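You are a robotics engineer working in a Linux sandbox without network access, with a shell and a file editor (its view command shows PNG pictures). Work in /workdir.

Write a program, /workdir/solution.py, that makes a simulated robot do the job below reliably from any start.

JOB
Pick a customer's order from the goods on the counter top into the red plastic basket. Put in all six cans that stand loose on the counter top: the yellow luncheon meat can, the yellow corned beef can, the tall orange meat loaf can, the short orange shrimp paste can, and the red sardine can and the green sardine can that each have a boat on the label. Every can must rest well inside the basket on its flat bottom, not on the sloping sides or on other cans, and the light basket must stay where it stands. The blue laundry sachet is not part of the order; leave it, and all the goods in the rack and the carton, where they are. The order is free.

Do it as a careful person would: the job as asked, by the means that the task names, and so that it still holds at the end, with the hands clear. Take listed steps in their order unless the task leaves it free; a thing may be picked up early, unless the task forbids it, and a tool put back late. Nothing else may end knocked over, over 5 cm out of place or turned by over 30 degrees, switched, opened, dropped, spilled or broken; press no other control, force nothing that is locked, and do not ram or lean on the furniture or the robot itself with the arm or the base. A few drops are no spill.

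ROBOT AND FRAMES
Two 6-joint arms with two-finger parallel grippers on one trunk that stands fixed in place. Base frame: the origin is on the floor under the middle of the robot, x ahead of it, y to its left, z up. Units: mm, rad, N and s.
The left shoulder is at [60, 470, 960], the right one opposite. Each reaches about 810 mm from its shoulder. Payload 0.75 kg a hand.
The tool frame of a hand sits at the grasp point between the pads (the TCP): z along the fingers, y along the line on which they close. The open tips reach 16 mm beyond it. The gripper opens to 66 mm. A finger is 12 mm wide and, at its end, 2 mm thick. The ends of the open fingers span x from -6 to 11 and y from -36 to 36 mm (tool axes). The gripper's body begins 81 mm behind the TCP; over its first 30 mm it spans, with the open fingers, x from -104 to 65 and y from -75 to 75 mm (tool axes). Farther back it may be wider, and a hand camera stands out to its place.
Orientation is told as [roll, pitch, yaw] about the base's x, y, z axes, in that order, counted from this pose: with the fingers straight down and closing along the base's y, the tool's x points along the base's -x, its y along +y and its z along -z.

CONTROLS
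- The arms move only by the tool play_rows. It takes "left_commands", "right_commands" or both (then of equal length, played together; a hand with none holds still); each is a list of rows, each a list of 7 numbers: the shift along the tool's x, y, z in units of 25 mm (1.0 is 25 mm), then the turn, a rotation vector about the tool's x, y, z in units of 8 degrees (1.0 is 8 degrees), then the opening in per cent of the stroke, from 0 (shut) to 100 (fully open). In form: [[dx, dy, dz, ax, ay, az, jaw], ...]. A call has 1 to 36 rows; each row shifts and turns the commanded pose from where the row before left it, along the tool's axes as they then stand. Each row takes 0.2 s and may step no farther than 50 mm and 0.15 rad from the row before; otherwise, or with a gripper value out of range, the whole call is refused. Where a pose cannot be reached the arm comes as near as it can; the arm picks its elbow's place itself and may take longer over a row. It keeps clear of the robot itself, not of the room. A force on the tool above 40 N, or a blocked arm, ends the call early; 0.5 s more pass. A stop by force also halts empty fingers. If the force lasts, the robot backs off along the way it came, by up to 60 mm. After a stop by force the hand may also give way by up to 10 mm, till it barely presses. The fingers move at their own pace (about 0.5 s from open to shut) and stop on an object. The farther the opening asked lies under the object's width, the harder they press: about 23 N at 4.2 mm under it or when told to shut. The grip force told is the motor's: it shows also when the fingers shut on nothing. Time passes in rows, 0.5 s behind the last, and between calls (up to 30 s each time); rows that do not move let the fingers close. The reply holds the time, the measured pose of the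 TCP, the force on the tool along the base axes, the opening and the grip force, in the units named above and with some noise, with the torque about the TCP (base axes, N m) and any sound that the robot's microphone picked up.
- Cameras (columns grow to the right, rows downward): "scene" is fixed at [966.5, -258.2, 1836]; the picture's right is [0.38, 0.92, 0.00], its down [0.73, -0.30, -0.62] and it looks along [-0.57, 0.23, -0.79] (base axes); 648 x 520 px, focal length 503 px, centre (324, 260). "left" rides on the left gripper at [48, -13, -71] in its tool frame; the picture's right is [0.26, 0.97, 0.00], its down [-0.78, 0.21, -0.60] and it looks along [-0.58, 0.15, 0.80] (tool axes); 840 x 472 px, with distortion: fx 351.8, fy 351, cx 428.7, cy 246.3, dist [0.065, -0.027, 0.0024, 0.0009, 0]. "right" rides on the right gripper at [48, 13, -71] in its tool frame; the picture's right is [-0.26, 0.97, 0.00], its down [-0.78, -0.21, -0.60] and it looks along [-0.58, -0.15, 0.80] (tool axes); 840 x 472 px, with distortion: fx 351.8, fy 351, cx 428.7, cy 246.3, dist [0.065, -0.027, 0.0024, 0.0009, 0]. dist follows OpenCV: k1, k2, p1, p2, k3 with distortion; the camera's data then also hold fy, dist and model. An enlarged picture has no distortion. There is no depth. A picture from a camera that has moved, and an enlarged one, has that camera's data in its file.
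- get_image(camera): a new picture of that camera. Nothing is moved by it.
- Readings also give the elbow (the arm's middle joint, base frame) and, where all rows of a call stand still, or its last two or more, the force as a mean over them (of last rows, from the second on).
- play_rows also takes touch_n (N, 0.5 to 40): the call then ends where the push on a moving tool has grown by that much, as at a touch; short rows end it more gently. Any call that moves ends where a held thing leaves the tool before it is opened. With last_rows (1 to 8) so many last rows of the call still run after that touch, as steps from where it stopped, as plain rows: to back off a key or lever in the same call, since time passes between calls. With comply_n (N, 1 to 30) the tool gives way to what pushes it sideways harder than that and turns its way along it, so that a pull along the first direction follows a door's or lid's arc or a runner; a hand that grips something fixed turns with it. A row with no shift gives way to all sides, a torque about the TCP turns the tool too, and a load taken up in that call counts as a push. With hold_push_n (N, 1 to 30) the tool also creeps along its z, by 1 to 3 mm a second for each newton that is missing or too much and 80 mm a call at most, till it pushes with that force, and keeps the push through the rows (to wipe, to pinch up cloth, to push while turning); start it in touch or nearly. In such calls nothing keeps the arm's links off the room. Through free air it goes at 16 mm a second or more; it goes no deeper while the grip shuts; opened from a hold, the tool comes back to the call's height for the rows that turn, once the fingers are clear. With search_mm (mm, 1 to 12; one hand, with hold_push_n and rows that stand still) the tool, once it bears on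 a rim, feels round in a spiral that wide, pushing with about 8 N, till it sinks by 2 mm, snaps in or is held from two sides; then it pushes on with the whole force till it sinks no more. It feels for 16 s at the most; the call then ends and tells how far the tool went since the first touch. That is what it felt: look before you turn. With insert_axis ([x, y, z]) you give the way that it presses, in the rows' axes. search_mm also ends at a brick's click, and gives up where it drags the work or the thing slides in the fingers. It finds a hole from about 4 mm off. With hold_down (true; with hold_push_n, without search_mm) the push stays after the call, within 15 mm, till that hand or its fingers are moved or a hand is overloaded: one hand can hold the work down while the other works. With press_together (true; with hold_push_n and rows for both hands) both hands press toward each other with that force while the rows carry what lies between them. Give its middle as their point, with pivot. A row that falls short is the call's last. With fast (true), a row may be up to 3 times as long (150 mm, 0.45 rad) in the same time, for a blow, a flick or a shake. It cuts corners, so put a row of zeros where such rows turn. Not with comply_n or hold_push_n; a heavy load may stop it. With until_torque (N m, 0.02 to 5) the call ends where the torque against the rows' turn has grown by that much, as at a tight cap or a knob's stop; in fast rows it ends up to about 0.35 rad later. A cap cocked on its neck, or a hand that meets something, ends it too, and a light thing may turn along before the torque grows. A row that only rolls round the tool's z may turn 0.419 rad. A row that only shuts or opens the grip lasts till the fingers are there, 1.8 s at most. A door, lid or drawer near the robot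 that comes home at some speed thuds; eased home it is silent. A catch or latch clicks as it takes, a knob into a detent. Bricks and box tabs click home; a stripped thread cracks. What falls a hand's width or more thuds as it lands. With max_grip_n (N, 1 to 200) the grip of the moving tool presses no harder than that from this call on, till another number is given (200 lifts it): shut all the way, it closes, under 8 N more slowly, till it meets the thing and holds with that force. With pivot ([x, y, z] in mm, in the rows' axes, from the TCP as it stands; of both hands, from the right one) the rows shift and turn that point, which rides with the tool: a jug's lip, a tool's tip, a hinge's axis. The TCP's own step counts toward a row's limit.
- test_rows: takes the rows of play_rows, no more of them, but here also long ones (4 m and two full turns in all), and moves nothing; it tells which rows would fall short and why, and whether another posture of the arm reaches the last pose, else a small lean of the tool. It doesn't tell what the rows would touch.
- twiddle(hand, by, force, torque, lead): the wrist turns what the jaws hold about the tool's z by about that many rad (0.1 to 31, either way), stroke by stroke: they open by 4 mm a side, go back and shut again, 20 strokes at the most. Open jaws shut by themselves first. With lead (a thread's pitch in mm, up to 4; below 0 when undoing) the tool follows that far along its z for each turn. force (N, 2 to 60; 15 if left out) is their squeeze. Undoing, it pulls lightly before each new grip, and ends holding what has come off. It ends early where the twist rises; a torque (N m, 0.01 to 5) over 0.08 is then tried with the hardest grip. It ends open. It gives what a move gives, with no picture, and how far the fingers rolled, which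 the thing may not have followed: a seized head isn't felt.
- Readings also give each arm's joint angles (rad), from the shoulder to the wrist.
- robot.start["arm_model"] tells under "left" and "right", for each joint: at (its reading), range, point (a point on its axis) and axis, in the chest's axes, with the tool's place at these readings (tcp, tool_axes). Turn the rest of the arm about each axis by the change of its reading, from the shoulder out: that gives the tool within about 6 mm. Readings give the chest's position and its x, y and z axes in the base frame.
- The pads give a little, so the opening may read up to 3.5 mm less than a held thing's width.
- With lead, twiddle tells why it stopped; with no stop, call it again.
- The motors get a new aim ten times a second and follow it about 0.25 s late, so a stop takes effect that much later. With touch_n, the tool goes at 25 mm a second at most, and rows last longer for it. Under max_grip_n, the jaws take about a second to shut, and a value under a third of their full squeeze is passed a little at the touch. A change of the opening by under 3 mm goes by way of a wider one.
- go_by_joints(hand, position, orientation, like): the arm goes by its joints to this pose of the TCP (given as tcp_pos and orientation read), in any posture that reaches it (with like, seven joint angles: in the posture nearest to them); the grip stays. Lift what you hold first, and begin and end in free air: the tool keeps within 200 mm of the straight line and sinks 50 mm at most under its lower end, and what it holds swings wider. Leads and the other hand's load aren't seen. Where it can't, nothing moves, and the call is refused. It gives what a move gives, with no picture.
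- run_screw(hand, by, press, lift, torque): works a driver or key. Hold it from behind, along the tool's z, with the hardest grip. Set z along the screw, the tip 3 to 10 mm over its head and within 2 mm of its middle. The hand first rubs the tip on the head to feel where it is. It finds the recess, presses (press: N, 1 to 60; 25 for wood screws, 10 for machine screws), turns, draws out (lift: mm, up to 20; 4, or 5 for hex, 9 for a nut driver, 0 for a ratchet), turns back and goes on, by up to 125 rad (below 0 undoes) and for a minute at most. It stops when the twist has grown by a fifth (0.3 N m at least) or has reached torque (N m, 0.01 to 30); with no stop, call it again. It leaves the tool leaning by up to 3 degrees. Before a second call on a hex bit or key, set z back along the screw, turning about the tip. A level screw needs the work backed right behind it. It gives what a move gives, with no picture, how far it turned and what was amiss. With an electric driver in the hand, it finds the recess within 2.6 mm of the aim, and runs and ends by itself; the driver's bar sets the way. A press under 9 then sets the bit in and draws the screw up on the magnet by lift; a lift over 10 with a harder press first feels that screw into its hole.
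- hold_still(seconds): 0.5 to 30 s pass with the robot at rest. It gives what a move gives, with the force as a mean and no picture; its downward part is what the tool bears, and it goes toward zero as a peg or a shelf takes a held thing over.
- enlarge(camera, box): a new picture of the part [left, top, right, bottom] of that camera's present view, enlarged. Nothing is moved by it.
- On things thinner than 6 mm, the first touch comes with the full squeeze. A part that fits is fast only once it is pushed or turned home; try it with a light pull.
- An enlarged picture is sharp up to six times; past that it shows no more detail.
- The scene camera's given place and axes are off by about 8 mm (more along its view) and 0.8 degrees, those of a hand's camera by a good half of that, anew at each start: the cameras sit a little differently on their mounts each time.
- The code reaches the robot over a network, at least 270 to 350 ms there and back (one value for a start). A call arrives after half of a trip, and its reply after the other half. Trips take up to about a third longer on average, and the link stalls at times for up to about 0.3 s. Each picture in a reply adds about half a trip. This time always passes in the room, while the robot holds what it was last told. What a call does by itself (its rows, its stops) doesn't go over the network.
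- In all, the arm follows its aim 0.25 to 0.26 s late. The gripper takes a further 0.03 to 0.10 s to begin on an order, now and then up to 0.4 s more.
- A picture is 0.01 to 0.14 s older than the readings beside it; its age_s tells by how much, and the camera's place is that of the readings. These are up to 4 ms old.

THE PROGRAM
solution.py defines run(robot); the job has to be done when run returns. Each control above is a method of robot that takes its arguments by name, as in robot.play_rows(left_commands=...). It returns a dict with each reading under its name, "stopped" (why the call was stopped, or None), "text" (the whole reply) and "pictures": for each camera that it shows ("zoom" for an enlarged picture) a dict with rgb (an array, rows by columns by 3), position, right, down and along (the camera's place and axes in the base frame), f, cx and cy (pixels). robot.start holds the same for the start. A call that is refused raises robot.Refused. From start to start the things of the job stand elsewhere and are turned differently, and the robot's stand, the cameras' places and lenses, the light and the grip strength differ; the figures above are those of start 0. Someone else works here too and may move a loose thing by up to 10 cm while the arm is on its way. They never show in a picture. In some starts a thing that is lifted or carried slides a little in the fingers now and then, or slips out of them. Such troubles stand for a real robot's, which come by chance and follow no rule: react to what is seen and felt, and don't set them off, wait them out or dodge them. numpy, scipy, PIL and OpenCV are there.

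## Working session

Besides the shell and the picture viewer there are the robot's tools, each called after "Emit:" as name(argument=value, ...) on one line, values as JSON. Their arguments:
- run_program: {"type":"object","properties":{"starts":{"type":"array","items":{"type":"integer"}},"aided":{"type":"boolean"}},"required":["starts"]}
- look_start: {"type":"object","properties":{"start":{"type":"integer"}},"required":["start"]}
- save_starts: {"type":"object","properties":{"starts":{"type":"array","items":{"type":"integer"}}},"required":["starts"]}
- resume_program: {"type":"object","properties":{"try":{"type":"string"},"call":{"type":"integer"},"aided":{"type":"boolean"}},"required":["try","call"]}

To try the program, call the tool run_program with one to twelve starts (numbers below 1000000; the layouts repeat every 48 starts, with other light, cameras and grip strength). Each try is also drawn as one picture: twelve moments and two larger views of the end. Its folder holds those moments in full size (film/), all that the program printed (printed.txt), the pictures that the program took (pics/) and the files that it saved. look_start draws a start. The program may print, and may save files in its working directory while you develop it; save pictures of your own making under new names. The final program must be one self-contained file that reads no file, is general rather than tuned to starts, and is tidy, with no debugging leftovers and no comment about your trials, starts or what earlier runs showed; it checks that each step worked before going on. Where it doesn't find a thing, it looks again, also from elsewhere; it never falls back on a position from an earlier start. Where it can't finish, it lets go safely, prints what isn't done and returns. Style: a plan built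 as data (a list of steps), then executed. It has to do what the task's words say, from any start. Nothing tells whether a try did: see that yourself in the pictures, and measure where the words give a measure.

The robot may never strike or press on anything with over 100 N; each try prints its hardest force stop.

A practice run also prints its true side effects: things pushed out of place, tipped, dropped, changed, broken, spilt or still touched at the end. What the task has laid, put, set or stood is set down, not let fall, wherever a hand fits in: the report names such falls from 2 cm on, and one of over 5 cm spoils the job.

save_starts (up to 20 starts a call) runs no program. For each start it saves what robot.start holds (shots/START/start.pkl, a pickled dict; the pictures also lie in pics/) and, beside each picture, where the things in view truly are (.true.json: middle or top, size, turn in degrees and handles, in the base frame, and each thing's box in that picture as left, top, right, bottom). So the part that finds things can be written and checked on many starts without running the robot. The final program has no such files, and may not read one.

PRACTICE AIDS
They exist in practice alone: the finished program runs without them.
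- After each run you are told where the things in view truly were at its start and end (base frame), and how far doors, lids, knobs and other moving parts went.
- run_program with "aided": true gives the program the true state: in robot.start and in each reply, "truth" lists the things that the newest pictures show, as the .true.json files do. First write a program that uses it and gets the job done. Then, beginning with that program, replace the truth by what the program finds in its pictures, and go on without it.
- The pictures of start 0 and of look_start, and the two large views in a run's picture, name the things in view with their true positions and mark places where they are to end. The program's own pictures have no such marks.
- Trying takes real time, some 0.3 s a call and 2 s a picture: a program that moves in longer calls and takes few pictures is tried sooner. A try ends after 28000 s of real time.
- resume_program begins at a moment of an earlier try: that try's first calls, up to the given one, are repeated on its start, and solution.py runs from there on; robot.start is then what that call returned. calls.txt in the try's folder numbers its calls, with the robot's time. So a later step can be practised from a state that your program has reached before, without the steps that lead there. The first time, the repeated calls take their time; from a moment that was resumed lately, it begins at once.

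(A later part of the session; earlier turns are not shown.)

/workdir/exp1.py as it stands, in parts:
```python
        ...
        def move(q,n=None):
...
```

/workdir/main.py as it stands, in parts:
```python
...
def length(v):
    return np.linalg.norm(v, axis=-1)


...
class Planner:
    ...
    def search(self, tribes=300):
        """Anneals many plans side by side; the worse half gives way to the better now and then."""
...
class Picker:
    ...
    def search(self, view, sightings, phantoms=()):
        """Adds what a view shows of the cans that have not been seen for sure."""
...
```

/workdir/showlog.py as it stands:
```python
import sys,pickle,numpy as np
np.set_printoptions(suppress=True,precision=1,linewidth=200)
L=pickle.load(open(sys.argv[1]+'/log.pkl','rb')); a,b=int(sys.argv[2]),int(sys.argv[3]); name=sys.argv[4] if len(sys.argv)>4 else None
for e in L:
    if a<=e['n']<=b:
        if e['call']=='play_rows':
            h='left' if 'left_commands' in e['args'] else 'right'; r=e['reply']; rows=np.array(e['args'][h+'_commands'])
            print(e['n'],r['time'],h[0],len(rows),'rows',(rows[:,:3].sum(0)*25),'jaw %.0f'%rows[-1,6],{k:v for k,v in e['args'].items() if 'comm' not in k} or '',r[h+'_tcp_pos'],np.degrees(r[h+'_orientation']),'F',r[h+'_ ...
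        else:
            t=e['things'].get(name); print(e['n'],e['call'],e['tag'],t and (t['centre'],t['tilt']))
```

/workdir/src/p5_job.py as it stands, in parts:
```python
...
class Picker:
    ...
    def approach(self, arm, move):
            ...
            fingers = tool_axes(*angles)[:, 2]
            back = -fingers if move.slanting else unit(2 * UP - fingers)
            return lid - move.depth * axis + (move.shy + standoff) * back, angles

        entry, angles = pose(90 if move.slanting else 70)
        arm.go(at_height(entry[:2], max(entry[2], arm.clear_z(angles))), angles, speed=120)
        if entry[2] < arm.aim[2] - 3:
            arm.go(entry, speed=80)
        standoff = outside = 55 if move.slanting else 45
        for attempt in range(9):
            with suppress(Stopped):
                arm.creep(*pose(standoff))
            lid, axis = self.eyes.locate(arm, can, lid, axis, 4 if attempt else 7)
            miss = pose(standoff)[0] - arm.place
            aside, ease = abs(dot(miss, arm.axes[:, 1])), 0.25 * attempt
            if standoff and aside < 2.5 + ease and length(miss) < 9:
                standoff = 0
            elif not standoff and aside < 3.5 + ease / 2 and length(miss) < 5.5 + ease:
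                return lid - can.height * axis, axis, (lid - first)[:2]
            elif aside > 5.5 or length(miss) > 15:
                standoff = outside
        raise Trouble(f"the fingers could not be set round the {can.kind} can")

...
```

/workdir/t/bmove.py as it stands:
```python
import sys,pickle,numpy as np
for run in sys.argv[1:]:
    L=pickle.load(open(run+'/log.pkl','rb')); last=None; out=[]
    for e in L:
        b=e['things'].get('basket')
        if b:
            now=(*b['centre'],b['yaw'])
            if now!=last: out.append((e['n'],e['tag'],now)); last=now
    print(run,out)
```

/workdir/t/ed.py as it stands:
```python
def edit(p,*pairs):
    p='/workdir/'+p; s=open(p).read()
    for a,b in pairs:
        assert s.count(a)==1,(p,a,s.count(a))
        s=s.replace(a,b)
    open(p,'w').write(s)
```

```bash
cd /workdir && cat > t/reg.py <<'E'
import re,sys,glob,numpy as np
np.set_printoptions(suppress=True,precision=2,linewidth=200)
def vec(s): return np.array([float(x) for x in s.replace(',',' ').split()])
rows=[]
for f in sorted(glob.glob('runs/02[0-9]*/notes.txt')):
    cur=None
    for l in open(f):
        if l.startswith('MOVE'):
            m=re.search(r'\] ?(?:lying \S+ )?\[([^\]]*)\] ->',l)
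            if not m: cur=None; continue
            cur=dict(f=f,l=l.strip(),ang=vec(m.group(1)),slant='slant' in l,locs=[])
            rows.append(cur)
        elif l.startswith('   loc') and cur is not None:
            m=re.search(r'd(\d+) clear (\S+) moved \[([^\]]*)\] lid-tcp \[([^\]]*)\].*array\(\[([^\]]*)\]',l)
            if m: cur['locs'].append((int(m.group(1)),float(m.group(2)),vec(m.group(3)),vec(m.group(4)),vec(m.group(5))))
X=[];Y=[];T=[]
for r in rows:
    L=r['locs']
    if len(L)<3 or L[0][0]!=11: continue
    z=[i for i in range(1,len(L)) if (L[i][3][2]>5 and abs(L[i][3][0])<20)]
    if not z or z[0]<2: continue
    i=z[0]
    a=np.radians(r['ang'][0]); R=np.array([[np.cos(a),np.sin(a),0],[-np.sin(a),np.cos(a),0],[0,0,1]])
    shift=R@sum(L[k][2] for k in range(1,i)); d=R@L[i][2]
    X.append(shift);Y.append(d);T.append((r['ang'][1],r['slant'],L[i][3][1]))
X=np.array(X);Y=np.array(Y);T=np.array(T,float)
print(len(X))
for name,s in(('all',T[:,0]>-99),('tilt<30',T[:,0]<30),('tilt>=30',T[:,0]>=30),('slant',T[:,1]>0)):
    print(name,s.sum(),'aside sd',T[s,2].std(),'max',abs(T[s,2]).max())
    for k in range(3):
        A=np.c_[X[s,k],np.ones(s.sum())]; c=np.linalg.lstsq(A,Y[s,k],rcond=None)[0]
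        print('  ',k,c,'sd',Y[s,k].std().round(2),'->',(Y[s,k]-A@c).std().round(2),'x sd',X[s,k].std().round(1))
E
python t/reg.py; cut -c1-240 runs/023_start24/notes.txt | grep -v '^   loc' | head -80
```

```text
167
all 167 aside sd 1.860455239995066 max 7.2
   0 [-0.28 -0.79] sd 2.46 -> 2.34 x sd 2.8
   1 [0.   0.21] sd 1.17 -> 1.17 x sd 4.8
   2 [-0.06  0.8 ] sd 1.19 -> 1.17 x sd 3.6
tilt<30 85 aside sd 1.4949307653130912 max 3.6
   0 [-0.68 -1.68] sd 1.77 -> 1.23 x sd 1.9
   1 [ 0.22 -0.05] sd 0.8 -> 0.69 x sd 1.8
   2 [-0.32  1.26] sd 0.99 -> 0.87 x sd 1.5
tilt>=30 82 aside sd 2.164573685174169 max 7.2
   0 [-0.05  0.34] sd 2.81 -> 2.81 x sd 3.3
   1 [-0.01  0.38] sd 1.44 -> 1.43 x sd 6.6
   2 [-0.03  0.63] sd 1.34 -> 1.34 x sd 4.8
slant 4 aside sd 3.25451609306207 max 7.2
   0 [ 0.11 -0.76] sd 0.51 -> 0.39 x sd 2.9
   1 [-0.21 -0.08] sd 1.99 -> 0.13 x sd 9.3
   2 [-0.31  0.49] sd 1.2 -> 0.33 x sd 3.7
  look_at 11 [398.7 -82.1] left
  look_at 15 [398.7 -82.1] right
FIX 20 basket [378.6 -82.6] 82 (array([381., -80.]), 81.0) carton [707.8 449.2] [705. 450.] sachet [621.1 -32. ] shift [-20.1  -0.5  -8. ] drift {'left': array([-1.3, -0.4,  0. ]), 'right': array([1.3, 0.4, 0. ])} twist [array([-1.6,  1. , 
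SURVEY 25 t37 cpu22 red[509, 205] e5; short[560, -290] e5; yellow[479, 419] e7; yellow[321, 326] e6; orange[433, -315] e5; green[324, -311] e4 | scores [0.87, 0.8, 0.8, 0.73, 0.67, 0.62]
PLAN 25 cpu44 [('r', 'short', 'short[400, -2]P'), ('l', 'yellow', 'yellow[361, -164]P'), ('l', 'yellow', 'yellow[427, -62]P'), ('r', 'orange', 'orange[412, -125]P'), ('l', 'red', 'red[343, -35]P'), ('r', 'green', 'green[337, -101]P')]
MOVE 25 t37 right short[560, -290] [50. 28.  0.] -> short[400, -2]P [70. 28.  0.] depth 14.0 0.0  
   shut 35 w 52.4 F [ 1.5 -1.9  7. ]
   load 37 clear 0.74 foot moved [ 0.  -0.1 -0.5] axis [-0.1  0.1 -0. ]  err [ 1.9 -0.8  2.9] w 52.4 ('true-read', array([-0.6,  0.5, -1.3]), 'tilt', 0)
   load 39 clear 0.73 foot moved [ 0.3  0.  -0.4] axis [-0.4  0.  -0. ]  err [ 1.  -0.4  2.7] w 52.4 ('true-read', array([-0.5,  1.9, -2.4]), 'tilt', 1)
   load 44 clear 0.88 foot moved [ 0.1 -0.1 -6.8] axis [-0.3 -0.4 -0. ] TAKEN err [-0.1 -0.7  3.2] w 52.5 ('true-read', array([-0.4,  2.1, -2.1]), 'tilt', 1)
   open 45 place [402.5   2.8 925.1] err [ 0.8  3.6 11.3] F [ 9.9 11.6 15.9]
SURVEY 56 t124 cpu56 red[509, 205] e5; yellow[479, 419] e7; yellow[321, 325] e6; orange[433, -315] e5; short[401, 3]P e2; green[324, -311] e4 | scores [0.97, 0.9, 0.83, 0.76, 0.75, 0.72]
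MOVE 56 t124 left yellow[321, 326] [-20.  53.   0.] -> yellow[361, -164]P [-80.  53.   0.] depth 14.0 0.0  
   shut 68 w 52.7 F [-4.8 -1.8  5. ]
   load 70 clear 0.73 foot moved [-0.6 -0.5 -0.2] axis [ 0.6  0.5 -0. ]  err [-1.7  1.6  3. ] w 52.7 ('true-read', array([ 2.6,  2.1, -3.7]), 'tilt', 1)
   load 72 clear 0.81 foot moved [-0.5 -0.3 -0.1] axis [0.5 0.  0. ]  err [ 1.2  3.5 -3.5] w 52.7 ('true-read', array([-1.4,  1.7, -7.5]), 'tilt', 2)
   STOP 75 stopped in row 4 (left hand): the force on the tool passed its limit at 40 N (the readings are from after the stop); the commanded pose is now the measured one []
   STOP 77 stopped in row 1 (left hand): the force on the tool passed its limit at 40 N (the readings are from after the stop); the commanded pose is now the measured one []
   load 81 clear 0.83 foot moved [-0.7  0.4 -0.3] axis [ 0.5 -0.3 -0. ]  err [ 0.7 -0.2 -1.4] w 52.7 ('true-read', array([-2.6,  0.1, -7.3]), 'tilt', 1)
   open 82 place [ 359.3 -161.2  930.5] err [ 0.8 -2.3 12.1] F [ 13.1 -21.3   6.1]
SURVEY 93 t189 cpu72 red[509, 205] e5; yellow[479, 419] e7; yellow[353, -167]P e7; green[324, -311] e4; orange[433, -315] e5; short[401, 3]P e2 | scores [0.96, 0.91, 0.89, 0.76, 0.76, 0.75]
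PLAN 93 cpu81 [('l', 'red', 'red[424, -65]P'), ('r', 'green', 'green[409, -134]P'), ('l', 'yellow', 'yellow[343, -35]P'), ('r', 'orange', 'orange[340, -101]P')]
MOVE 93 t189 left red[509, 205] [-30.  41.   0.] -> red[424, -65]P [-40.  41.   0.] depth 14.0 0.0  
   shut 105 w 53.1 F [-2.1  1.9  3.6]
   load 107 clear 0.87 foot moved [ 0.4  0.7 -0.3] axis [-0.3 -0.6  0. ]  err [-0.3 -0.1  2.1] w 53.1 ('true-read', array([-2.1,  2.5, -4.3]), 'tilt', 1)
   load 109 clear 0.82 foot moved [ 0.6  0.5 -0.3] axis [-0.4 -0.6 -0. ]  err [-1.1  0.6 -7.1] w 53.1 ('true-read', array([ 0.4,  3.2, -3.8]), 'tilt', 1)
   load 114 clear 0.82 foot moved [-1.4  1.  -1.8] axis [ 0.7 -0.2 -0. ]  err [-0.7  0.3 -1.8] w 52.4 ('true-read', array([ 0.4,  1.8, -5.1]), 'tilt', 1)
   open 115 place [428.8 -62.5 928. ] err [ 4.4 -1.4  9.2] F [  7.4 -12.2  13.9]
SURVEY 126 t257 cpu96 red[429, -66]P e6; yellow[353, -167]P e7; yellow[479, 419] e7; green[324, -311] e4; orange[433, -315] e5; short[401, 3]P e1 | scores [0.95, 0.94, 0.9, 0.76, 0.76, 0.7]
PLAN 126 cpu104 [('r', 'green', 'green[409, -134]P'), ('l', 'yellow', 'yellow[343, -35]P'), ('r', 'orange', 'orange[340, -101]P')]
MOVE 126 t257 right green[324, -311] [30. 20.  0.] -> green[409, -134]P [30. 20.  0.] depth 14.0 0.0  
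   shut 136 w 52.3 F [0.3 1.8 7.7]
   STOP 137 stopped in row 7 (right hand): the held thing left the tool; the commanded pose is now the measured one []
   SOUND 137 ['heard: thud, thud, thud']
!! 138 Trouble: the can slipped out of the fingers.
   open 138 place [ 327.2 -308.  1038.2] err [ 0.   0.  -0.1] F [ 0.3 -0.8  4. ]
  look_at 146 [ 327.2 -308. ] None
  look_at 150 [378.6 -82.6] None
  look_at 154 [380.  50.] None
  look_at 158 [380. 300.] None
  look_at 162 [ 380. -200.] None
  look_at 166 [380. 550.] None
  look_at 170 [ 380. -450.] None
  look_at 174 [600.  50.] None
  look_at 178 [600. 300.] None
  look_at 182 [ 600. -200.] None
  look_at 186 [600. 550.] None
  look_at 190 [ 600. -450.] None
SURVEY 194 t437 cpu145 red[429, -66]P e752 TILT90; yellow[353, -167]P e7; yellow[479, 419] e7; orange[433, -315] e5; short[401, 3]P e1 | scores [0.95, 0.94, 0.9, 0.75, 0.7]
PLAN 194 cpu151 [('r', 'orange', 'orange[406, -131]P'), ('l', 'yellow', 'yellow[355, -62]P')]
MOVE 194 t437 right orange[433, -315] [20. 20.  0.] -> orange[406, -131]P [30. 20.  0.] depth 14.0 0.0  
   shut 206 w 52.5 F [-2.1 -1.6  3.3]
   STOP 207 stopped in row 7 (right hand): the held thing left the tool; the commanded pose is now the measured one []
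!! 208 Trouble: the can slipped out of the fingers.
   open 208 place [ 433.7 -310.3 1040.2] err [ 0.1 -0.3 -0.7] F [ 0.4 -0.6  5. ]
   basket moved 216 5 [-0.7  5.1 -0. ] 79.87373220979984
  look_at 216 [ 433.7 -310.3] None
  look_at 220 [ 413.3 -251.5] None
SURVEY 224 t506 cpu175 red[429, -63]P e755 TILT90; yellow[349, -161]P e7; yellow[479, 419] e7; short[398, 0]P e7; orange[413, -251] lying 110? e4 TILT90 | scores [0.94, 0.92, 0.9, 0.68, 0.61]
PLAN 224 cpu184 [('r', 'orange', 'orange[402, -123]P'), ('l', 'yellow', 'yellow[351, -63]P')]
PLAN 224 cpu184 [('r', 'orange', 'orange[515, -245]'), ('r', 'orange', 'orange[402, -123]P'), ('l', 'yellow', 'yellow[351, -63]P')]
MOVE 224 t506 right orange[413, -251] lying 110? [110.2 -10.   -0.2] -> orange[515, -245] [80. 80.  0.] depth 30.0 0.0 slant 
   shut 234 w 51.6 F [-7.6 -5.4  0.6]
   load 236 clear 0.61 foot moved [-0.2 -0.5 -1.4] axis [0.3 0.1 0.8]  err [-1.3  0.  -0.5] w 51.6 ('true-read', array([-15. ,  40.4, -43.2]), 'tilt', 90)
   load 238 clear 0.62 foot moved [ 0.   1.7 -0.6] axis [ 0.1 -0.9  0. ]  err [-1.9 -1.7 -0.9] w 51.6 ('true-read', array([-3. ,  3.7, -6. ]), 'tilt', 1)
   load 241 clear 0.65 foot moved [-0.2  1.2 -0.6] axis [ 0.3 -0.5  0. ]  err [-0.4 -1.5  0.1] w 51.6 ('true-read', array([-4.5,  3.7, -5.8]), 'tilt', 1)
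   open 242 place [ 520.  -242.5  925.7] err [ 2.7  0.1 11.8] F [ 0.9 -1.3 11.2]
SURVEY 253 t573 cpu201 orange[514, -244] e5; yellow[349, -161]P e7; red[429, -63]P e755 TILT90; yellow[479, 419] e7; short[398, 0]P e7 | scores [0.93, 0.92, 0.92, 0.9, 0.74]
MOVE 253 t573 right orange[515, -245] [30. 20.  0.] -> orange[402, -123]P [40. 20.  0.] depth 14.0 0.0  
   shut 263 w 52.6 F [ 9.9  4.6 14.1]
   load 265 clear 0.75 foot moved [ 0.7  0.4 -1. ] axis [0.1 0.1 0. ]  err [0.3 0.8 0.1] w 52.6 ('true-read', array([ 0.3,  1.4, -1.5]), 'tilt', 0)
   load 267 clear 0.76 foot moved [ 0.6  0.5 -0.8] axis [-0.1 -0.   0. ]  err [-0.7 -1.4 -1. ] w 52.6 ('true-read', array([ 0.7,  2.9, -1.9]), 'tilt', 0)
   load 272 clear 0.51 foot moved [ 0.8  0.5 -0.8] axis [-0.1  0.  -0. ]  err [-0.  -0.7  0.8] w 52.6 ('true-read', array([ 0.5,  2.3, -1.5]), 'tilt', 0)
   open 273 place [ 405.7 -120.7  924.4] err [2.6 1.1 8.3] F [ 7.   6.7 17.1]
SURVEY 284 t629 cpu218 yellow[349, -161]P e7; red[429, -63]P e755 TILT90; yellow[479, 419] e7; orange[405, -121]P e2; short[398, 0]P e7 | scores [0.91, 0.9, 0.9, 0.78, 0.72]
MOVE 284 t629 left yellow[479, 419] [-10.  28.   0.] -> yellow[351, -63]P [-40.  28.   0.] depth 14.0 0.0  
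   shut 294 w 52.7 F [ 0.6 -0.3  6.6]
   load 296 clear 0.82 foot moved [ 1.1  0.2 -0.4] axis [-0.4 -0.3 -0. ]  err [-0.8 -1.3  3.1] w 52.7 ('true-read', array([ 0. ,  0.2, -2.8]), 'tilt', 1)
   load 298 clear 0.95 foot moved [ 0.6 -0.  -0.4] axis [-0.3 -0.3 -0. ]  err [-0.5  0.9  1.4] w 52.7 ('true-read', array([ 1.2,  4.5, -3.6]), 'tilt', 4)
   load 303 clear 0.90 foot moved [ 0.5  0.1 -0.7] axis [-0.2 -0.5 -0. ]  err [-1.4 -2.1  1.3] w 52.7 ('true-read', array([ 3.9,  1.8, -4. ]), 'tilt', 1)
```

```bash
cd /workdir && python t/bmove.py runs/023* 2>&1 | cut -c1-220 | tail -50; python t/place.py runs/023* 2>&1 | tail -60 | cut -c1-200
```

```text
runs/023_start17 [(1, '', (435.0, 22.0, 963.0, 96.0)), (47, '', (436.0, 23.0, 963.0, 96.0))]
runs/023_start19 [(1, '', (511.0, 56.0, 963.0, 35.0)), (47, '', (511.0, 56.0, 963.0, 34.0)), (48, '', (512.0, 57.0, 963.0, 34.0)), (49, '', (512.0, 57.0, 963.0, 35.0)), (82, '', (512.0, 57.0, 963.0, 34.0)), (120, '', (51
runs/023_start24 [(1, '', (381.0, -80.0, 963.0, 81.0)), (45, '', (381.0, -79.0, 963.0, 80.0)), (116, '', (382.0, -79.0, 963.0, 80.0)), (207, '', (380.0, -76.0, 963.0, 79.0)), (274, '', (380.0, -75.0, 963.0, 79.0))]
runs/023_start25 [(1, '', (478.0, 185.0, 963.0, -165.0)), (46, '', (477.0, 185.0, 963.0, -165.0)), (105, '', (478.0, 185.0, 963.0, -165.0))]
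runs/023_start26 [(1, '', (474.0, 114.0, 963.0, -14.0)), (219, '', (474.0, 113.0, 963.0, -14.0))]
runs/023_start27 [(1, '', (457.0, -119.0, 963.0, -14.0)), (48, '', (458.0, -119.0, 963.0, -14.0))]
runs/023_start28 [(1, '', (449.0, 90.0, 963.0, -8.0)), (45, '', (449.0, 89.0, 963.0, -8.0)), (51, '', (450.0, 89.0, 963.0, -8.0)), (111, '', (450.0, 88.0, 963.0, -8.0)), (213, '', (450.0, 88.0, 963.0, -9.0)), (214, '', (
runs/023_start31 [(1, '', (587.0, 65.0, 963.0, -82.0)), (36, '', (584.0, 73.0, 963.0, -83.0)), (136, '', (585.0, 72.0, 963.0, -83.0)), (175, '', (585.0, 72.0, 963.0, -82.0)), (205, '', (580.0, 73.0, 963.0, -81.0))]
n 46 radial/tangential error mean [-0.5 -0.9] sd [4.  4.1] max 15.3
read miss mean [0.1 1.7] sd [3.4 3.4]
planned wall [ 6.7  8.1  9.4  9.6  9.7 10.1 10.5 11.  11.2 11.3 11.5 11.7] 
got [ 6.4  7.8  8.   8.9  9.4  9.6  9.8 10.  10.5 10.8 10.9 11.6]
[[ 0.8 -1.1 -0.4  1.2]
 [-2.5  1.1 -0.1 -1.5]] [3.8 3.8]
```

```bash
cd /workdir && cat src/p2a_plan.py
```

```text
# ---------------------------------------------------------------- planning

TILTS = np.radians([10, 20, 28, 35, 41, 47, 53])
YAWS = np.radians(np.arange(-120, 121, 10))
RELEASE = 60.0              # opening for letting go in the basket
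HOVER_Z = CARTON_Z + 14     # of a carried can's foot
SLOT_CELL = 3.0
RELAY_COST = 0.25
OVERLAP = 3.2               # the most that the model of a hand may cut into the model of a thing
TOO_RISKY = 1.5
HOPELESS = 100.0


def risk(gap):
    return np.exp(np.minimum(-gap / 4.0, 8)).astype(np.float32)


def snag_cost(scene, hand, xy, axes):
    """A cost on poses like those in which a move has gone wrong."""
    return sum(0.4 * np.exp(-(length(xy - place) / 35) ** 2 - (3 - (axes * bad).sum((-2, -1))) / 0.16)
               for which, place, bad in scene.snags if which == hand)


def reach_cost(scene, hand, xy, z, height):
    """Cost (..., tilt, yaw) of gripping at z and of holding the can high over that place."""
    xy, tilt, yaw = xy[..., None, None, :], TILTS[:, None], YAWS[None, :]
    low = stretch(hand, at_height(xy, z), tool_axes(yaw, tilt))
    arm, lean = height - GRIP_DEPTH, np.radians(10)
    high = stretch(hand, at_height(xy - heading(yaw) * arm * np.sin(lean), HOVER_Z + arm), tool_axes(yaw, tilt + lean))
    askew = abs(wrap(yaw - bearing(hand, xy)))
    return np.float32(0.3 * risk((REACH - low) * 0.5) + 0.15 * risk((REACH - high) * 0.5) + 0.01 * askew ** 2
                      + (askew > 1.7) + 0.05 * (tilt - 0.5) ** 2 + snag_cost(scene, hand, xy, tool_axes(yaw, tilt)))


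def gap_cost(xy, z, opening, posts, radius, top):
    """Cost (..., tilt, yaw) of a hand's nearness to posts."""
    gaps = [[hand_gap(xy, z, yaw, tilt, opening, posts, radius, top) for yaw in YAWS] for tilt in TILTS]
    return 0.5 * risk(np.moveaxis(np.array(gaps), (0, 1), (-2, -1)))


def counter_cost(scene, xy, height):
    """Cost (..., hand, tilt, yaw) of an open hand at a can on the counter, other cans apart."""
    z = COUNTER_Z + height - GRIP_DEPTH
    cost = gap_cost(xy, z, STROKE, oval(scene.basket, RIM_AXES, 72), RIM_R, HANDLE_Z)
    if scene.carton is not None:
        cost = cost + gap_cost(xy, z, STROKE, carton_posts(scene.carton), 2.0, CARTON_Z)
    return np.stack([cost + reach_cost(scene, hand, xy, z, height) for hand in HANDS], -3)


def neighbour_cost(xy, height, other):
    """Cost (..., 1, tilt, yaw) of a can and an open hand near another can."""
    ends = np.array([other.lid, other.foot])[:, :2]
    cost = gap_cost(xy, COUNTER_Z + height - GRIP_DEPTH, STROKE, ends, CAN_R, other.top)
    return (cost + risk(length(xy[..., None, :] - ends).min(-1) - 2 * CAN_R)[..., None, None])[..., None, :, :]


@lru_cache(None)
def packing_cost(height, other_height):
    """Cost (dx, dy, tilt, yaw) of standing a can beside another one in the basket."""
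    offset = grid(np.arange(-50, 51), np.arange(-50, 51)).reshape(101, 101, 2) * SLOT_CELL
    cost = gap_cost(offset, height - GRIP_DEPTH, RELEASE, np.zeros((1, 2)), CAN_R, other_height)
    return cost + risk(length(offset) - 2 * CAN_R)[..., None, None]


def basket_cost(scene):
    """The grid of places in the basket, and the cost (place, hand, tilt, yaw) for either height."""
    basket, cells = scene.basket, grid(np.arange(-32, 33), np.arange(-32, 33)).astype(int)
    wall = depth_inside(basket, FLOOR_AXES, basket[:2] + cells * SLOT_CELL) - CAN_R
    inside = wall > 5
    index = np.where(inside, np.cumsum(inside) - 1, -1).reshape(65, 65)
    xy, costs = basket[:2] + cells[inside] * SLOT_CELL, {}
    for height in (TALL, SHORT):
        z = FLOOR_Z + height - GRIP_DEPTH
        cost = gap_cost(xy, z, RELEASE, oval(basket, RIM_AXES, 72), RIM_R, HANDLE_Z - 3)
        cost += 1.5 * risk(wall[inside])[:, None, None]
        costs[height] = np.stack([cost + reach_cost(scene, hand, xy, z, height) for hand in HANDS], 1)
    return cells[inside], index, costs


class Planner:
    """Finds the order, hands, grips and places that keep the widest gaps all round.

    Cans on the counter that are not ready to be taken come last, and only have a place kept for them.
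    """

    def __init__(self, scene, ready, rng):
        self.scene, self.ready, self.rng = scene, ready, rng
        self.cans = ready + [can for can in scene.cans if can not in ready and not can.in_basket]
        self.cells, self.index, costs = basket_cost(scene)
        self.short = np.array([can.height == SHORT for can in self.cans], int)
        self.pair = np.array([[packing_cost(a, b) for b in (TALL, SHORT)] for a in (TALL, SHORT)])
        self.slot = np.array([costs[TALL], costs[SHORT]])
        for can in (can for can in scene.cans if can.in_basket):
            for end in (can.lid, can.foot)[:2 - can.upright]:
                cell = np.rint((end[:2] - scene.basket[:2]) / SLOT_CELL).astype(int)
                dx, dy = np.clip(self.cells - cell + 50, 0, 100).T
                self.slot += self.pair[:, int(can.top < RIM_Z), dx, dy][:, :, None]
        # pick[can, cans still there as bits] is the cost (hand, tilt, yaw) of taking that can.
        there = np.arange(2 ** len(self.cans))
        self.pick = np.zeros((len(self.cans), len(there), 2, len(TILTS), len(YAWS)), np.float32)
        self.pick[len(ready):, there % 2 ** len(ready) > 0] = HOPELESS
        for i, can in enumerate(ready):
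            self.pick[i] = counter_cost(scene, can.xy, can.height)
            for j, other in enumerate(self.cans):
                if j != i:
                    self.pick[i, there >> j & 1 == 1] += neighbour_cost(can.xy, can.height, other)
        spots, cost = free_spots(replace(scene, cans=[]))
        self.spots, self.spot_cost = np.vstack([spots, ready[0].xy]), np.r_[cost, HOPELESS]
        self.at_spots = {height: [counter_cost(scene, self.spots, height)]
                         + [neighbour_cost(self.spots, height, other) for other in self.cans]
                         for height in {can.height for can in ready}}
        self.fetch = self.pick.min(-1)
        for i, left in product(range(len(ready)), there):
            if left >> i & 1:
                self.fetch[i, left] = np.minimum(self.fetch[i, left], self.relays(i, left)[1].min(0))

    def relays(self, i, left):
        """A can may first be set on a free spot, to change the hand or the grip.

        Returns the cost (spot, hand, tilt, yaw) of a hand there, and that (spot, hand, tilt) of fetching the can so.
        """
        fixed, *others = self.at_spots[self.cans[i].height]
        at_spot = fixed + sum(cost for j, cost in enumerate(others) if j != i and left >> j & 1)
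        least = at_spot.min(-1)
        bringing = RELAY_COST + self.spot_cost + (least + self.pick[i, left].min(-1)).min((1, 2))
        return at_spot, least + bringing[:, None, None]

    def steps(self, order, slots):
        """For a batch of plans, yields each step's can, the cans left and the placing cost."""
        left = np.full(len(order), 2 ** len(self.cans) - 1)
        for k in range(len(self.cans)):
            can, beside = order[:, k], 0
            for j in range(k):
                dx, dy = np.clip(self.cells[slots[:, k]] - self.cells[slots[:, j]] + 50, 0, 100).T
                beside = beside + self.pair[self.short[can], self.short[order[:, j]], dx, dy][:, None]
            yield can, left, self.slot[self.short[can], slots[:, k]] + beside
            left = left - 2 ** can

    def cost(self, order, slots):
        return sum((self.fetch[can, left] + place.min(-1)).min((1, 2))
                   for can, left, place in self.steps(order, slots))

    def vary(self, order, slots, spread):
        rng, rows, count = self.rng, np.arange(len(order)), len(self.cans)
        order, slots = order.copy(), slots.copy()
        a, b = rng.integers(count, size=(2, len(order)))
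        for genes in (order, slots):
            swap = rows[rng.random(len(rows)) < 0.2]
            genes[swap, a[swap]], genes[swap, b[swap]] = genes[swap, b[swap]], genes[swap, a[swap]]
        jump = rng.normal(size=(*slots.shape, 2)) * (rng.random((*slots.shape, 1)) < 0.4)
        cell = np.rint(self.cells[slots] + jump * spread * rng.random((len(rows), 1, 1))).astype(int)
        moved = self.index[tuple(np.moveaxis(np.clip(cell + 32, 0, 64), -1, 0))]
        return order, np.where(moved < 0, slots, moved)

    def search(self, tribes=300):
        """Anneals many plans side by side; the worse half gives way to the better now and then."""
        rng, count = self.rng, len(self.cans)
        order = np.argsort(rng.random((tribes, count)), 1)
        slots = rng.integers(len(self.cells), size=(tribes, count))
        cost, rounds = self.cost(order, slots), 120 * count
        for turn in range(rounds):
            heat = 1 - turn / rounds
            new_order, new_slots = self.vary(order, slots, 1.5 + 14 * heat ** 2)
            new_cost = self.cost(new_order, new_slots)
            take = new_cost < cost * np.exp(0.1 * heat * rng.exponential(size=tribes))
            order[take], slots[take], cost[take] = new_order[take], new_slots[take], new_cost[take]
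            if turn % (rounds // 8) == rounds // 8 - 1:
                best = np.argsort(cost)[np.arange(tribes) % (tribes // 2)]
                order, slots, cost = order[best], slots[best], cost[best]
        best = cost.argmin()
        return order[best:best + 1], slots[best:best + 1]

    def plan(self):
        order, slots = self.search()
        moves = []
        for slot, ((i,), (left,), (place,)) in zip(slots[0], self.steps(order, slots)):
            can, pick = self.cans[i], self.pick[i, left]
            if can not in self.ready:
                break
            goal = Can(can.kind, self.scene.basket[:2] + self.cells[slot] * SLOT_CELL, in_basket=True, packed=True)
            at_spot, relayed = self.relays(i, left)
            relayed = (relayed + place.min(-1)).min((1, 2))
            if relayed.min() < (pick.min(-1) + place.min(-1)).min():
                spot = relayed.argmin()
                moves.append(best_move(can, pick, replace(can, xy=self.spots[spot]), at_spot[spot]))
                can, pick = moves[-1].goal, at_spot[spot]
            moves.append(best_move(can, pick, goal, place))
        return moves


def best_move(can, pick, goal, place):
    """The move that costs least, given the costs (hand, tilt, yaw) at both of its ends."""
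    hand, tilt = divmod((pick.min(-1) + place.min(-1)).argmin(), len(TILTS))
    first, last = (np.array([YAWS[end[hand, tilt].argmin()], TILTS[tilt], 0]) for end in (pick, place))
    return Move(HANDS[hand], can, first, goal, last)


def known_counter(scene):
    """The outline of what is surely counter: all between the things on it, and on to the line of the foremost."""
    spots = [can.xy for can in scene.cans] + [xy for xy in [scene.sachet] if xy is not None]
    points = np.vstack([oval(scene.basket, FLOOR_AXES, 24), *(oval(xy, CAN_R, 12) for xy in spots)])
    front = grid([points[:, 0].min() + 10], [points[:, 1].min(), points[:, 1].max()])
    return cv2.convexHull(np.float32(np.vstack([points, front])))


def free_spots(scene):
    """Bare places on the counter, and a cost that is least far from other things and from its bounds."""
    spots = grid(np.arange(200, 760, 15), np.arange(-560, 700, 15))
    inside = np.array([cv2.pointPolygonTest(scene.bounds, tuple(spot), True) for spot in spots]) - CAN_R
    gap = np.minimum(clearance(scene, at_height(spots, RIM_Z)), clearance(scene, at_height(spots, COUNTER_Z + CAN_R)))
    if scene.sachet is not None:
        gap = np.minimum(gap, length(spots - scene.sachet) - 50)
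    free = (inside > 0) & (gap > CAN_R + 20) & (depth_inside(scene.basket, RIM_AXES, spots) < 0)
    return spots[free], 0.05 * (np.exp(-inside / 30) + np.exp((CAN_R - gap) / 40))[free]
```

```bash
cd /workdir && cut -c1-230 runs/023_start31/notes.txt | head -100 | grep -v "loc "; python showlog.py runs/023_start31 30 40 | cut -c1-260
```

```text
  look_at 11 [590.9  57.9] left
  look_at 15 [590.9  57.9] right
FIX 20 basket [584.9  63.3] 278 (array([587.,  65.]), -82.0) carton [757.4 452.7] [755. 450.] sachet [790.   -2.5] shift [-6.   5.3 -8.8] drift {'left': array([-0.9, -1. ,  0. ]), 'right': array([0.9, 1. , 0. ])} twist [array([-1.
SURVEY 25 t41 cpu21 green[377, -105] e4; orange[497, -210] e3; yellow[386, 340] e7; short[646, -147] e2; yellow[486, 335] e5; red[584, 378] e7 | scores [0.85, 0.85, 0.75, 0.74, 0.69, 0.69]
PLAN 25 cpu44 [('r', 'short', 'short[410, 55]'), ('l', 'short', 'short[636, 42]P'), ('r', 'orange', 'orange[410, -20]'), ('l', 'orange', 'orange[600, -18]P'), ('l', 'green', 'green[561, 27]P'), ('l', 'yellow', 'yellow[621, 105]P')
MOVE 25 t41 right short[646, -147] [30. 41.  0.] -> short[410, 55] [50. 41.  0.] depth 14.0 0.0  
   shut 35 w 52.3 F [4.1 0.  7.3]
   STOP 36 stopped in row 7 (right hand): the held thing left the tool; the commanded pose is now the measured one []
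!! 37 Trouble: the can slipped out of the fingers.
   open 37 place [ 643.9 -142.  1045. ] err [-0.6 -0.1 -5.8] F [4.1 1.8 7.6]
   basket moved 46 5 [-3.3  8.2 -0. ] 277.5083533248553
  look_at 46 [ 643.9 -142. ] None
  look_at 50 [610.6 -93.3] None
SURVEY 54 t140 cpu59 green[377, -105] e4; orange[497, -210] e3; yellow[388, 342] e4; red[584, 378] e7; yellow[486, 335] e5; short[611, -93] lying 113? e1 TILT90 | scores [0.95, 0.95, 0.84, 0.79, 0.79, 0.54]
PLAN 54 cpu63 [('r', 'short', 'short[395, -200] lying -80?')]
MOVE 54 t140 right short[611, -93] lying 113? [113.3  -0.  -33.3] -> short[395, -200] lying -80? [-80.  -0.   0.] depth 27.0 8.0 slant 
   shut 64 w 52.9 F [-14.6  -9.9  -0.5]
   load 66 clear 0.68 foot moved [ 2.2  0.6 -3.2] axis [ 0.7  1.  -1.8]  err [1.6 0.9 5.7] w 52.7 ('true-read', array([ -5. ,  23.2, -22.4]), 'tilt', 68)
   load 69 clear 0.76 foot moved [-0.6  1.4 -3.9] axis [ 0.2  0.1 -2.4] TAKEN err [ 0.1  0.7 -0.4] w 52.7 ('true-read', array([  5.8, -27.3, -28.4]), 'tilt', 90)
   load 72 clear 0.69 foot moved [-0.6  1.4 -0.1] axis [ 0.2  0.  -0.1]  err [-1.2  1.6  3.6] w 52.7 ('true-read', array([  6. , -27.4, -29. ]), 'tilt', 91)
   open 73 place [ 391.8 -171.7  947.7] err [-0.6  2.3 10.3] F [ 3.7  5.4 20.2]
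SURVEY 84 t209 cpu78 orange[497, -210] e3; green[377, -105] e4; yellow[388, 342] e4; red[584, 378] e7; yellow[486, 335] e5; short[398, -203] lying -78? e4 TILT90 | scores [0.95, 0.88, 0.84, 0.79, 0.79, 0.75]
PLAN 84 cpu101 [('l', 'short', 'short[633, 36]P'), ('l', 'green', 'green[591, -15]P'), ('r', 'orange', 'orange[440, -95]'), ('l', 'orange', 'orange[558, 39]P'), ('l', 'yellow', 'yellow[627, 102]P'), ('l', 'yellow', 'yellow[585, 14
PLAN 84 cpu101 [('r', 'short', 'short[410, 115]'), ('l', 'short', 'short[633, 36]P'), ('l', 'green', 'green[591, -15]P'), ('r', 'orange', 'orange[440, -95]'), ('l', 'orange', 'orange[558, 39]P'), ('l', 'yellow', 'yellow[627, 102]P
MOVE 84 t209 right short[398, -203] lying -78? [-72.1 -36.5  10.6] -> short[410, 115] [60. 53.  0.] depth 20.0 0.0 slant 
   shut 94 w 51.9 F [ 2.1 -1.5  6.8]
   load 96 clear 0.66 foot moved [-0.2  0.4 -0.3] axis [-0.4 -0.1 -0.8]  err [ 0.8 -1.   0.2] w 51.9 ('true-read', array([  4.6, -25.7, -28.6]), 'tilt', 90)
   load 98 clear 0.59 foot moved [ 0.1  0.  -0.5] axis [ 0.8  0.3 -0. ]  err [-2.2 -1.4  3.5] w 51.9 ('true-read', array([ 2.3, -0.6, -3.3]), 'tilt', 1)
   load 101 clear 0.59 foot moved [ 0.1  0.  -0.5] axis [ 0.8  0.6 -0. ]  err [-0.4  0.1  1.5] w 51.9 ('true-read', array([ 1.4, -0.5, -4. ]), 'tilt', 1)
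   open 102 place [413.  118.3 923.2] err [ 1.7  2.4 10.7] F [ 6.4 11.9 10.2]
SURVEY 113 t298 cpu118 green[377, -105] e4; orange[497, -210] e3; short[412, 115] e4; yellow[388, 342] e4; red[584, 378] e7; yellow[486, 335] e5 | scores [0.96, 0.95, 0.86, 0.84, 0.79, 0.79]
MOVE 113 t298 left short[410, 115] [-30.  53.   0.] -> short[633, 36]P [-40.  53.   0.] depth 14.0 0.0  
   shut 123 w 52.4 F [-0.5 -2.4  2.6]
   load 125 clear 0.74 foot moved [-0.6 -0.3 -4. ] axis [ 1.5  0.9 -0. ] TAKEN err [-0.5  0.6  3.2] w 52.4 ('true-read', array([ 5.3,  2. , -3.4]), 'tilt', 1)
   load 127 clear 0.76 foot moved [-0.5 -0.2 -0.1] axis [ 1.6  0.5 -0. ]  err [ 0.2 -0.9  2.2] w 52.4 ('true-read', array([ 2.7, -0. , -6.8]), 'tilt', 1)
   STOP 129 stopped in row 3 (left hand): the force on the tool passed its limit at 40 N (the readings are from after the stop); the commanded pose is now the measured one []
   STOP 131 stopped in row 3 (left hand): the force on the tool passed its limit at 40 N (the readings are from after the stop); the commanded pose is now the measured one []
   load 135 clear 0.74 foot moved [-0.8  0.  -0.2] axis [ 1.8  0.4 -0. ]  err [ 0.   0.8 -0.1] w 52.4 ('true-read', array([ 1.1, -1.1, -6.3]), 'tilt', 1)
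   open 136 place [630.1  36.3 928.8] err [ 3.1 -0.9 11.7] F [13.1 -8.8  9.4]
   STOP 139 stopped in row 2 (left hand): the force on the tool passed its limit at 40 N (the readings are from after the stop); the commanded pose is now the measured one []
SURVEY 148 t362 cpu133 short[628, 32]P e4; green[377, -105] e4; orange[497, -210] e3; yellow[388, 342] e4; red[584, 378] e7; yellow[486, 335] e5 | scores [1.03, 0.95, 0.95, 0.84, 0.79, 0.79]
PLAN 148 cpu144 [('l', 'green', 'green[588, -15]P'), ('l', 'yellow', 'yellow[558, 42]P'), ('l', 'yellow', 'yellow[630, 96]P'), ('l', 'red', 'red[585, 144]P'), ('r', 'orange', 'orange[410, -5]'), ('l', 'orange', 'orange[531, 105]P'
MOVE 148 t362 left green[377, -105] [-60.  53.   0.] -> green[588, -15]P [-60.  53.   0.] depth 14.0 0.0  
   shut 161 w 52.3 F [-3.1  3.1  2.9]
   load 163 clear 0.75 foot moved [ 1.3 -2.7 -0.8] axis [ 0.2  0.9 -0. ]  err [-1.   0.   0.7] w 52.3 ('true-read', array([ 3.5,  1.9, -7.9]), 'tilt', 1)
   load 165 clear 0.76 foot moved [ 1.  -2.  -0.7] axis [ 0.3  0.5 -0. ]  err [-0.9 -1.5  2.1] w 52.3 ('true-read', array([ -2.5,   4.2, -11. ]), 'tilt', 9)
   load 170 clear 0.73 foot moved [ 1.6 -2.9 -0.8] axis [-0.1  0.6 -0. ]  err [1.3 2.9 0.7] w 52.3 ('true-read', array([-0.4, -1. , -8.9]), 'tilt', 1)
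   STOP 171 stopped in row 4 (left hand): the force on the tool passed its limit at 40 N (the readings are from after the stop); the commanded pose is now the measured one []
   open 173 place [591.2 -16.6 930.9] err [ 5.1  0.1 14.6] F [15.2 -9.1 12.7]
SURVEY 184 t439 cpu162 short[628, 32]P e4; orange[497, -210] e3; green[591, -18]P e2; yellow[388, 342] e4; red[584, 378] e7; yellow[486, 335] e5 | scores [0.99, 0.95, 0.94, 0.85, 0.79, 0.79]
MOVE 184 t439 left yellow[388, 342] [-10.  53.   0.] -> yellow[558, 42]P [-80.  53.   0.] depth 14.0 0.0  
   shut 194 w 52.5 F [-4.7  0.8  4.4]
   load 196 clear 0.75 foot moved [-0.6  0.4 -0.4] axis [ 0.  1. -0.]  err [-1.7 -0.2  2.5] w 52.5 ('true-read', array([ 2.1,  2.5, -5.1]), 'tilt', 1)
   load 198 clear 0.82 foot moved [-0.  -0.8 -0.1] axis [ 1.1  0.7 -0. ]  err [ 0.4  3.3 -1.2] w 52.5 ('true-read', array([-1.3,  3.5, -7.9]), 'tilt', 2)
   load 203 clear 0.84 foot moved [-0.  -1.  -0.2] axis [ 1.1  0.7 -0. ]  err [0.6 0.7 0.5] w 52.5 ('true-read', array([-2.9,  2.1, -8.1]), 'tilt', 2)
   open 204 place [556.2  39.  930.6] err [ 2.  -3.4 14.1] F [12.5 -4.8 13.4]
SURVEY 215 t498 cpu177 short[628, 32]P e5; green[591, -18]P e5; orange[497, -210] e3; yellow[549, 40]P e5; yellow[486, 335] e5; red[584, 378] e7 | scores [0.98, 0.95, 0.95, 0.89, 0.81, 0.8]
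PLAN 215 cpu184 [('r', 'orange', 'orange[425, -80]'), ('l', 'orange', 'orange[627, 96]P'), ('l', 'yellow', 'yellow[585, 144]P'), ('l', 'red', 'red[531, 105]P')]
MOVE 215 t498 right orange[497, -210] [30. 28.  0.] -> orange[425, -80] [50. 28.  0.] depth 14.0 0.0  
   shut 225 w 52.8 F [1.9 2.  9.5]
   STOP 226 stopped in row 7 (right hand): the held thing left the tool; the commanded pose is now the measured one []
!! 227 Trouble: the can slipped out of the fingers.
   open 227 place [ 496.7 -205.9 1039.6] err [-0.3 -0.1 -2.4] F [-2.1 -1.9  2.4]
SURVEY 235 t540 cpu198 short[628, 32]P e5; green[591, -18]P e5; yellow[549, 40]P e5; yellow[486, 335] e5; red[584, 378] e7; orange[517, -244] lying 299! e4 TILT90 | scores [0.97, 0.96, 0.94, 0.81, 0.79, 0.73]
PLAN 235 cpu210 [('l', 'orange', 'orange[627, 96]P'), ('l', 'yellow', 'yellow[585, 144]P'), ('l', 'red', 'red[531, 105]P')]
PLAN 235 cpu210 [('r', 'orange', 'orange[440, -80]'), ('l', 'orange', 'orange[627, 96]P'), ('l', 'yellow', 'yellow[585, 144]P'), ('l', 'red', 'red[531, 105]P')]
MOVE 235 t540 right orange[517, -244] lying 299! [-59.1  -9.8  11.2] -> orange[440, -80] [ 0. 80.  0.] depth 18.0 0.0 slant 
   shut 245 w 50.3 F [9.4 2.  9.7]
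   load 247 clear 0.60 foot moved [ 0.1  0.6 -0.1] axis [-0.5 -0.3  0.3]  err [ 1.3 -1.2  0.5] w 50.7 ('true-read', array([ 21.8, -38.8, -45.4]), 'tilt', 90)
   load 249 clear 0.61 foot moved [-0.3  1.   1.4] axis [ 0.4 -1.4 -0. ]  err [-1.8 -0.8 -1. ] w 50.5 ('true-read', array([ 4. , -2.2,  1.4]), 'tilt', 1)
   load 252 clear 0.58 foot moved [ 1.3 -1.2  3. ] axis [ 0.2  0.9 -0. ]  err [-1.5  0.6 -0.1] w 50.5 ('true-read', array([ 3.8, -0.4,  2.4]), 'tilt', 2)
   open 253 place [441.6 -78.4 918.1] err [-0.8  1.1  3.9] F [-0.7 -0.8  6.7]
SURVEY 264 t618 cpu225 short[628, 32]P e5; green[591, -18]P e5; yellow[549, 40]P e5; orange[445, -81] e3; yellow[486, 335] e5; red[584, 378] e7 | scores [0.97, 0.95, 0.94, 0.89, 0.81, 0.8]
PLAN 264 cpu232 [('l', 'orange', 'orange[627, 96]P'), ('l', 'yellow', 'yellow[585, 144]P'), ('l', 'red', 'red[531, 105]P')]
30 90.5 r 3 rows [14.6 -0.   7. ] jaw 100  [636.1, -152.7, 1024.2] [  1.  -41.2  29.2] F [28.8, 14.2, 5.1] 66.1 
31 91.9 r 3 rows [29.1  1.5 44.2] jaw 100  [640.1, -148.6, 1003.3] [  0.8 -41.3  29.7] F [3.5, 1.9, 7.2] 66.1 
32 get_image locate None
33 95.1 r 5 rows [21.2 -0.8 35.2] jaw 100  [645.1, -143.6, 962.5] [  0.7 -41.2  29.7] F [4.1, 2.3, 5.8] 66.1 
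34 get_image locate None
35 98.0 r 2 rows [0. 0. 0.] jaw 0  [644.7, -143.3, 961.4] [  0.5 -41.2  29.9] F [4.1, 0.0, 7.3] 52.3 
36 100.8 r 7 rows [-103.4    2.  -120.8] jaw 0  [642.1, -143.4, 1089.2] [  1.2 -44.4  29.5] F [-8.6, -3.4, -4.7] 0.0 stopped in row 7 (right hand): the held thing left the tool; the commanded pose is now the
37 go_by_joints  None
38 103.1 r 2 rows [-1.1  0.  -1.7] jaw 100  [642.9, -142.7, 1077.4] [  1.3 -43.2  29.5] F [11.7, 6.8, 7.8] 65.6 
39 104.1 r 1 rows [-26.2   0.9 -37.4] jaw 100  [642.7, -142.6, 1092.8] [  1.1 -45.1  29.6] F [2.6, 1.5, -6.6] 65.6 
40 109.4 r 22 rows [ 399.9  401.3 -198.5] jaw 100  [86.6, -253.8, 1121.1] [ 0.7 -6.8 82.5] F [2.2, 10.7, 7.2] 65.6 
```

```bash
cd /workdir/t && cat > e1.py <<'E'
from ed import edit
edit('/workdir/src/p5_job.py',
('''        standoff = outside = 55 if move.slanting else 45
        for attempt in range(9):
            with suppress(Stopped):
''','''        standoffs, stage = (56, 27, 0) if move.slanting else (45, 0), 0
        for attempt in range(10):
            standoff = standoffs[stage]
            with suppress(Stopped):
'''),
('''                standoff = 0
            elif not''','''                stage += 1
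            elif not'''),
('''            elif aside > 5.5 or length(miss) > 15:
                standoff = outside
''','''            elif aside > 9 or length(miss) > 15:
                stage = 0
'''))
E
python e1.py && cd .. && sh build.sh && cat use.sh && cat solution.py && cat src/p3a_view.py src/p3b_find.py
```

```text
Traceback (most recent call last):
  File "/workdir/t/e1.py", line 2, in <module>
    edit('/workdir/src/p5_job.py',
    ~~~~^^^^^^^^^^^^^^^^^^^^^^^^^^
  File "/workdir/t/ed.py", line 2, in edit
    p='/workdir/'+p; s=open(p).read()
                       ~~~~^^^
FileNotFoundError: [Errno 2] No such file or directory: '/workdir//workdir/src/p5_job.py'
```

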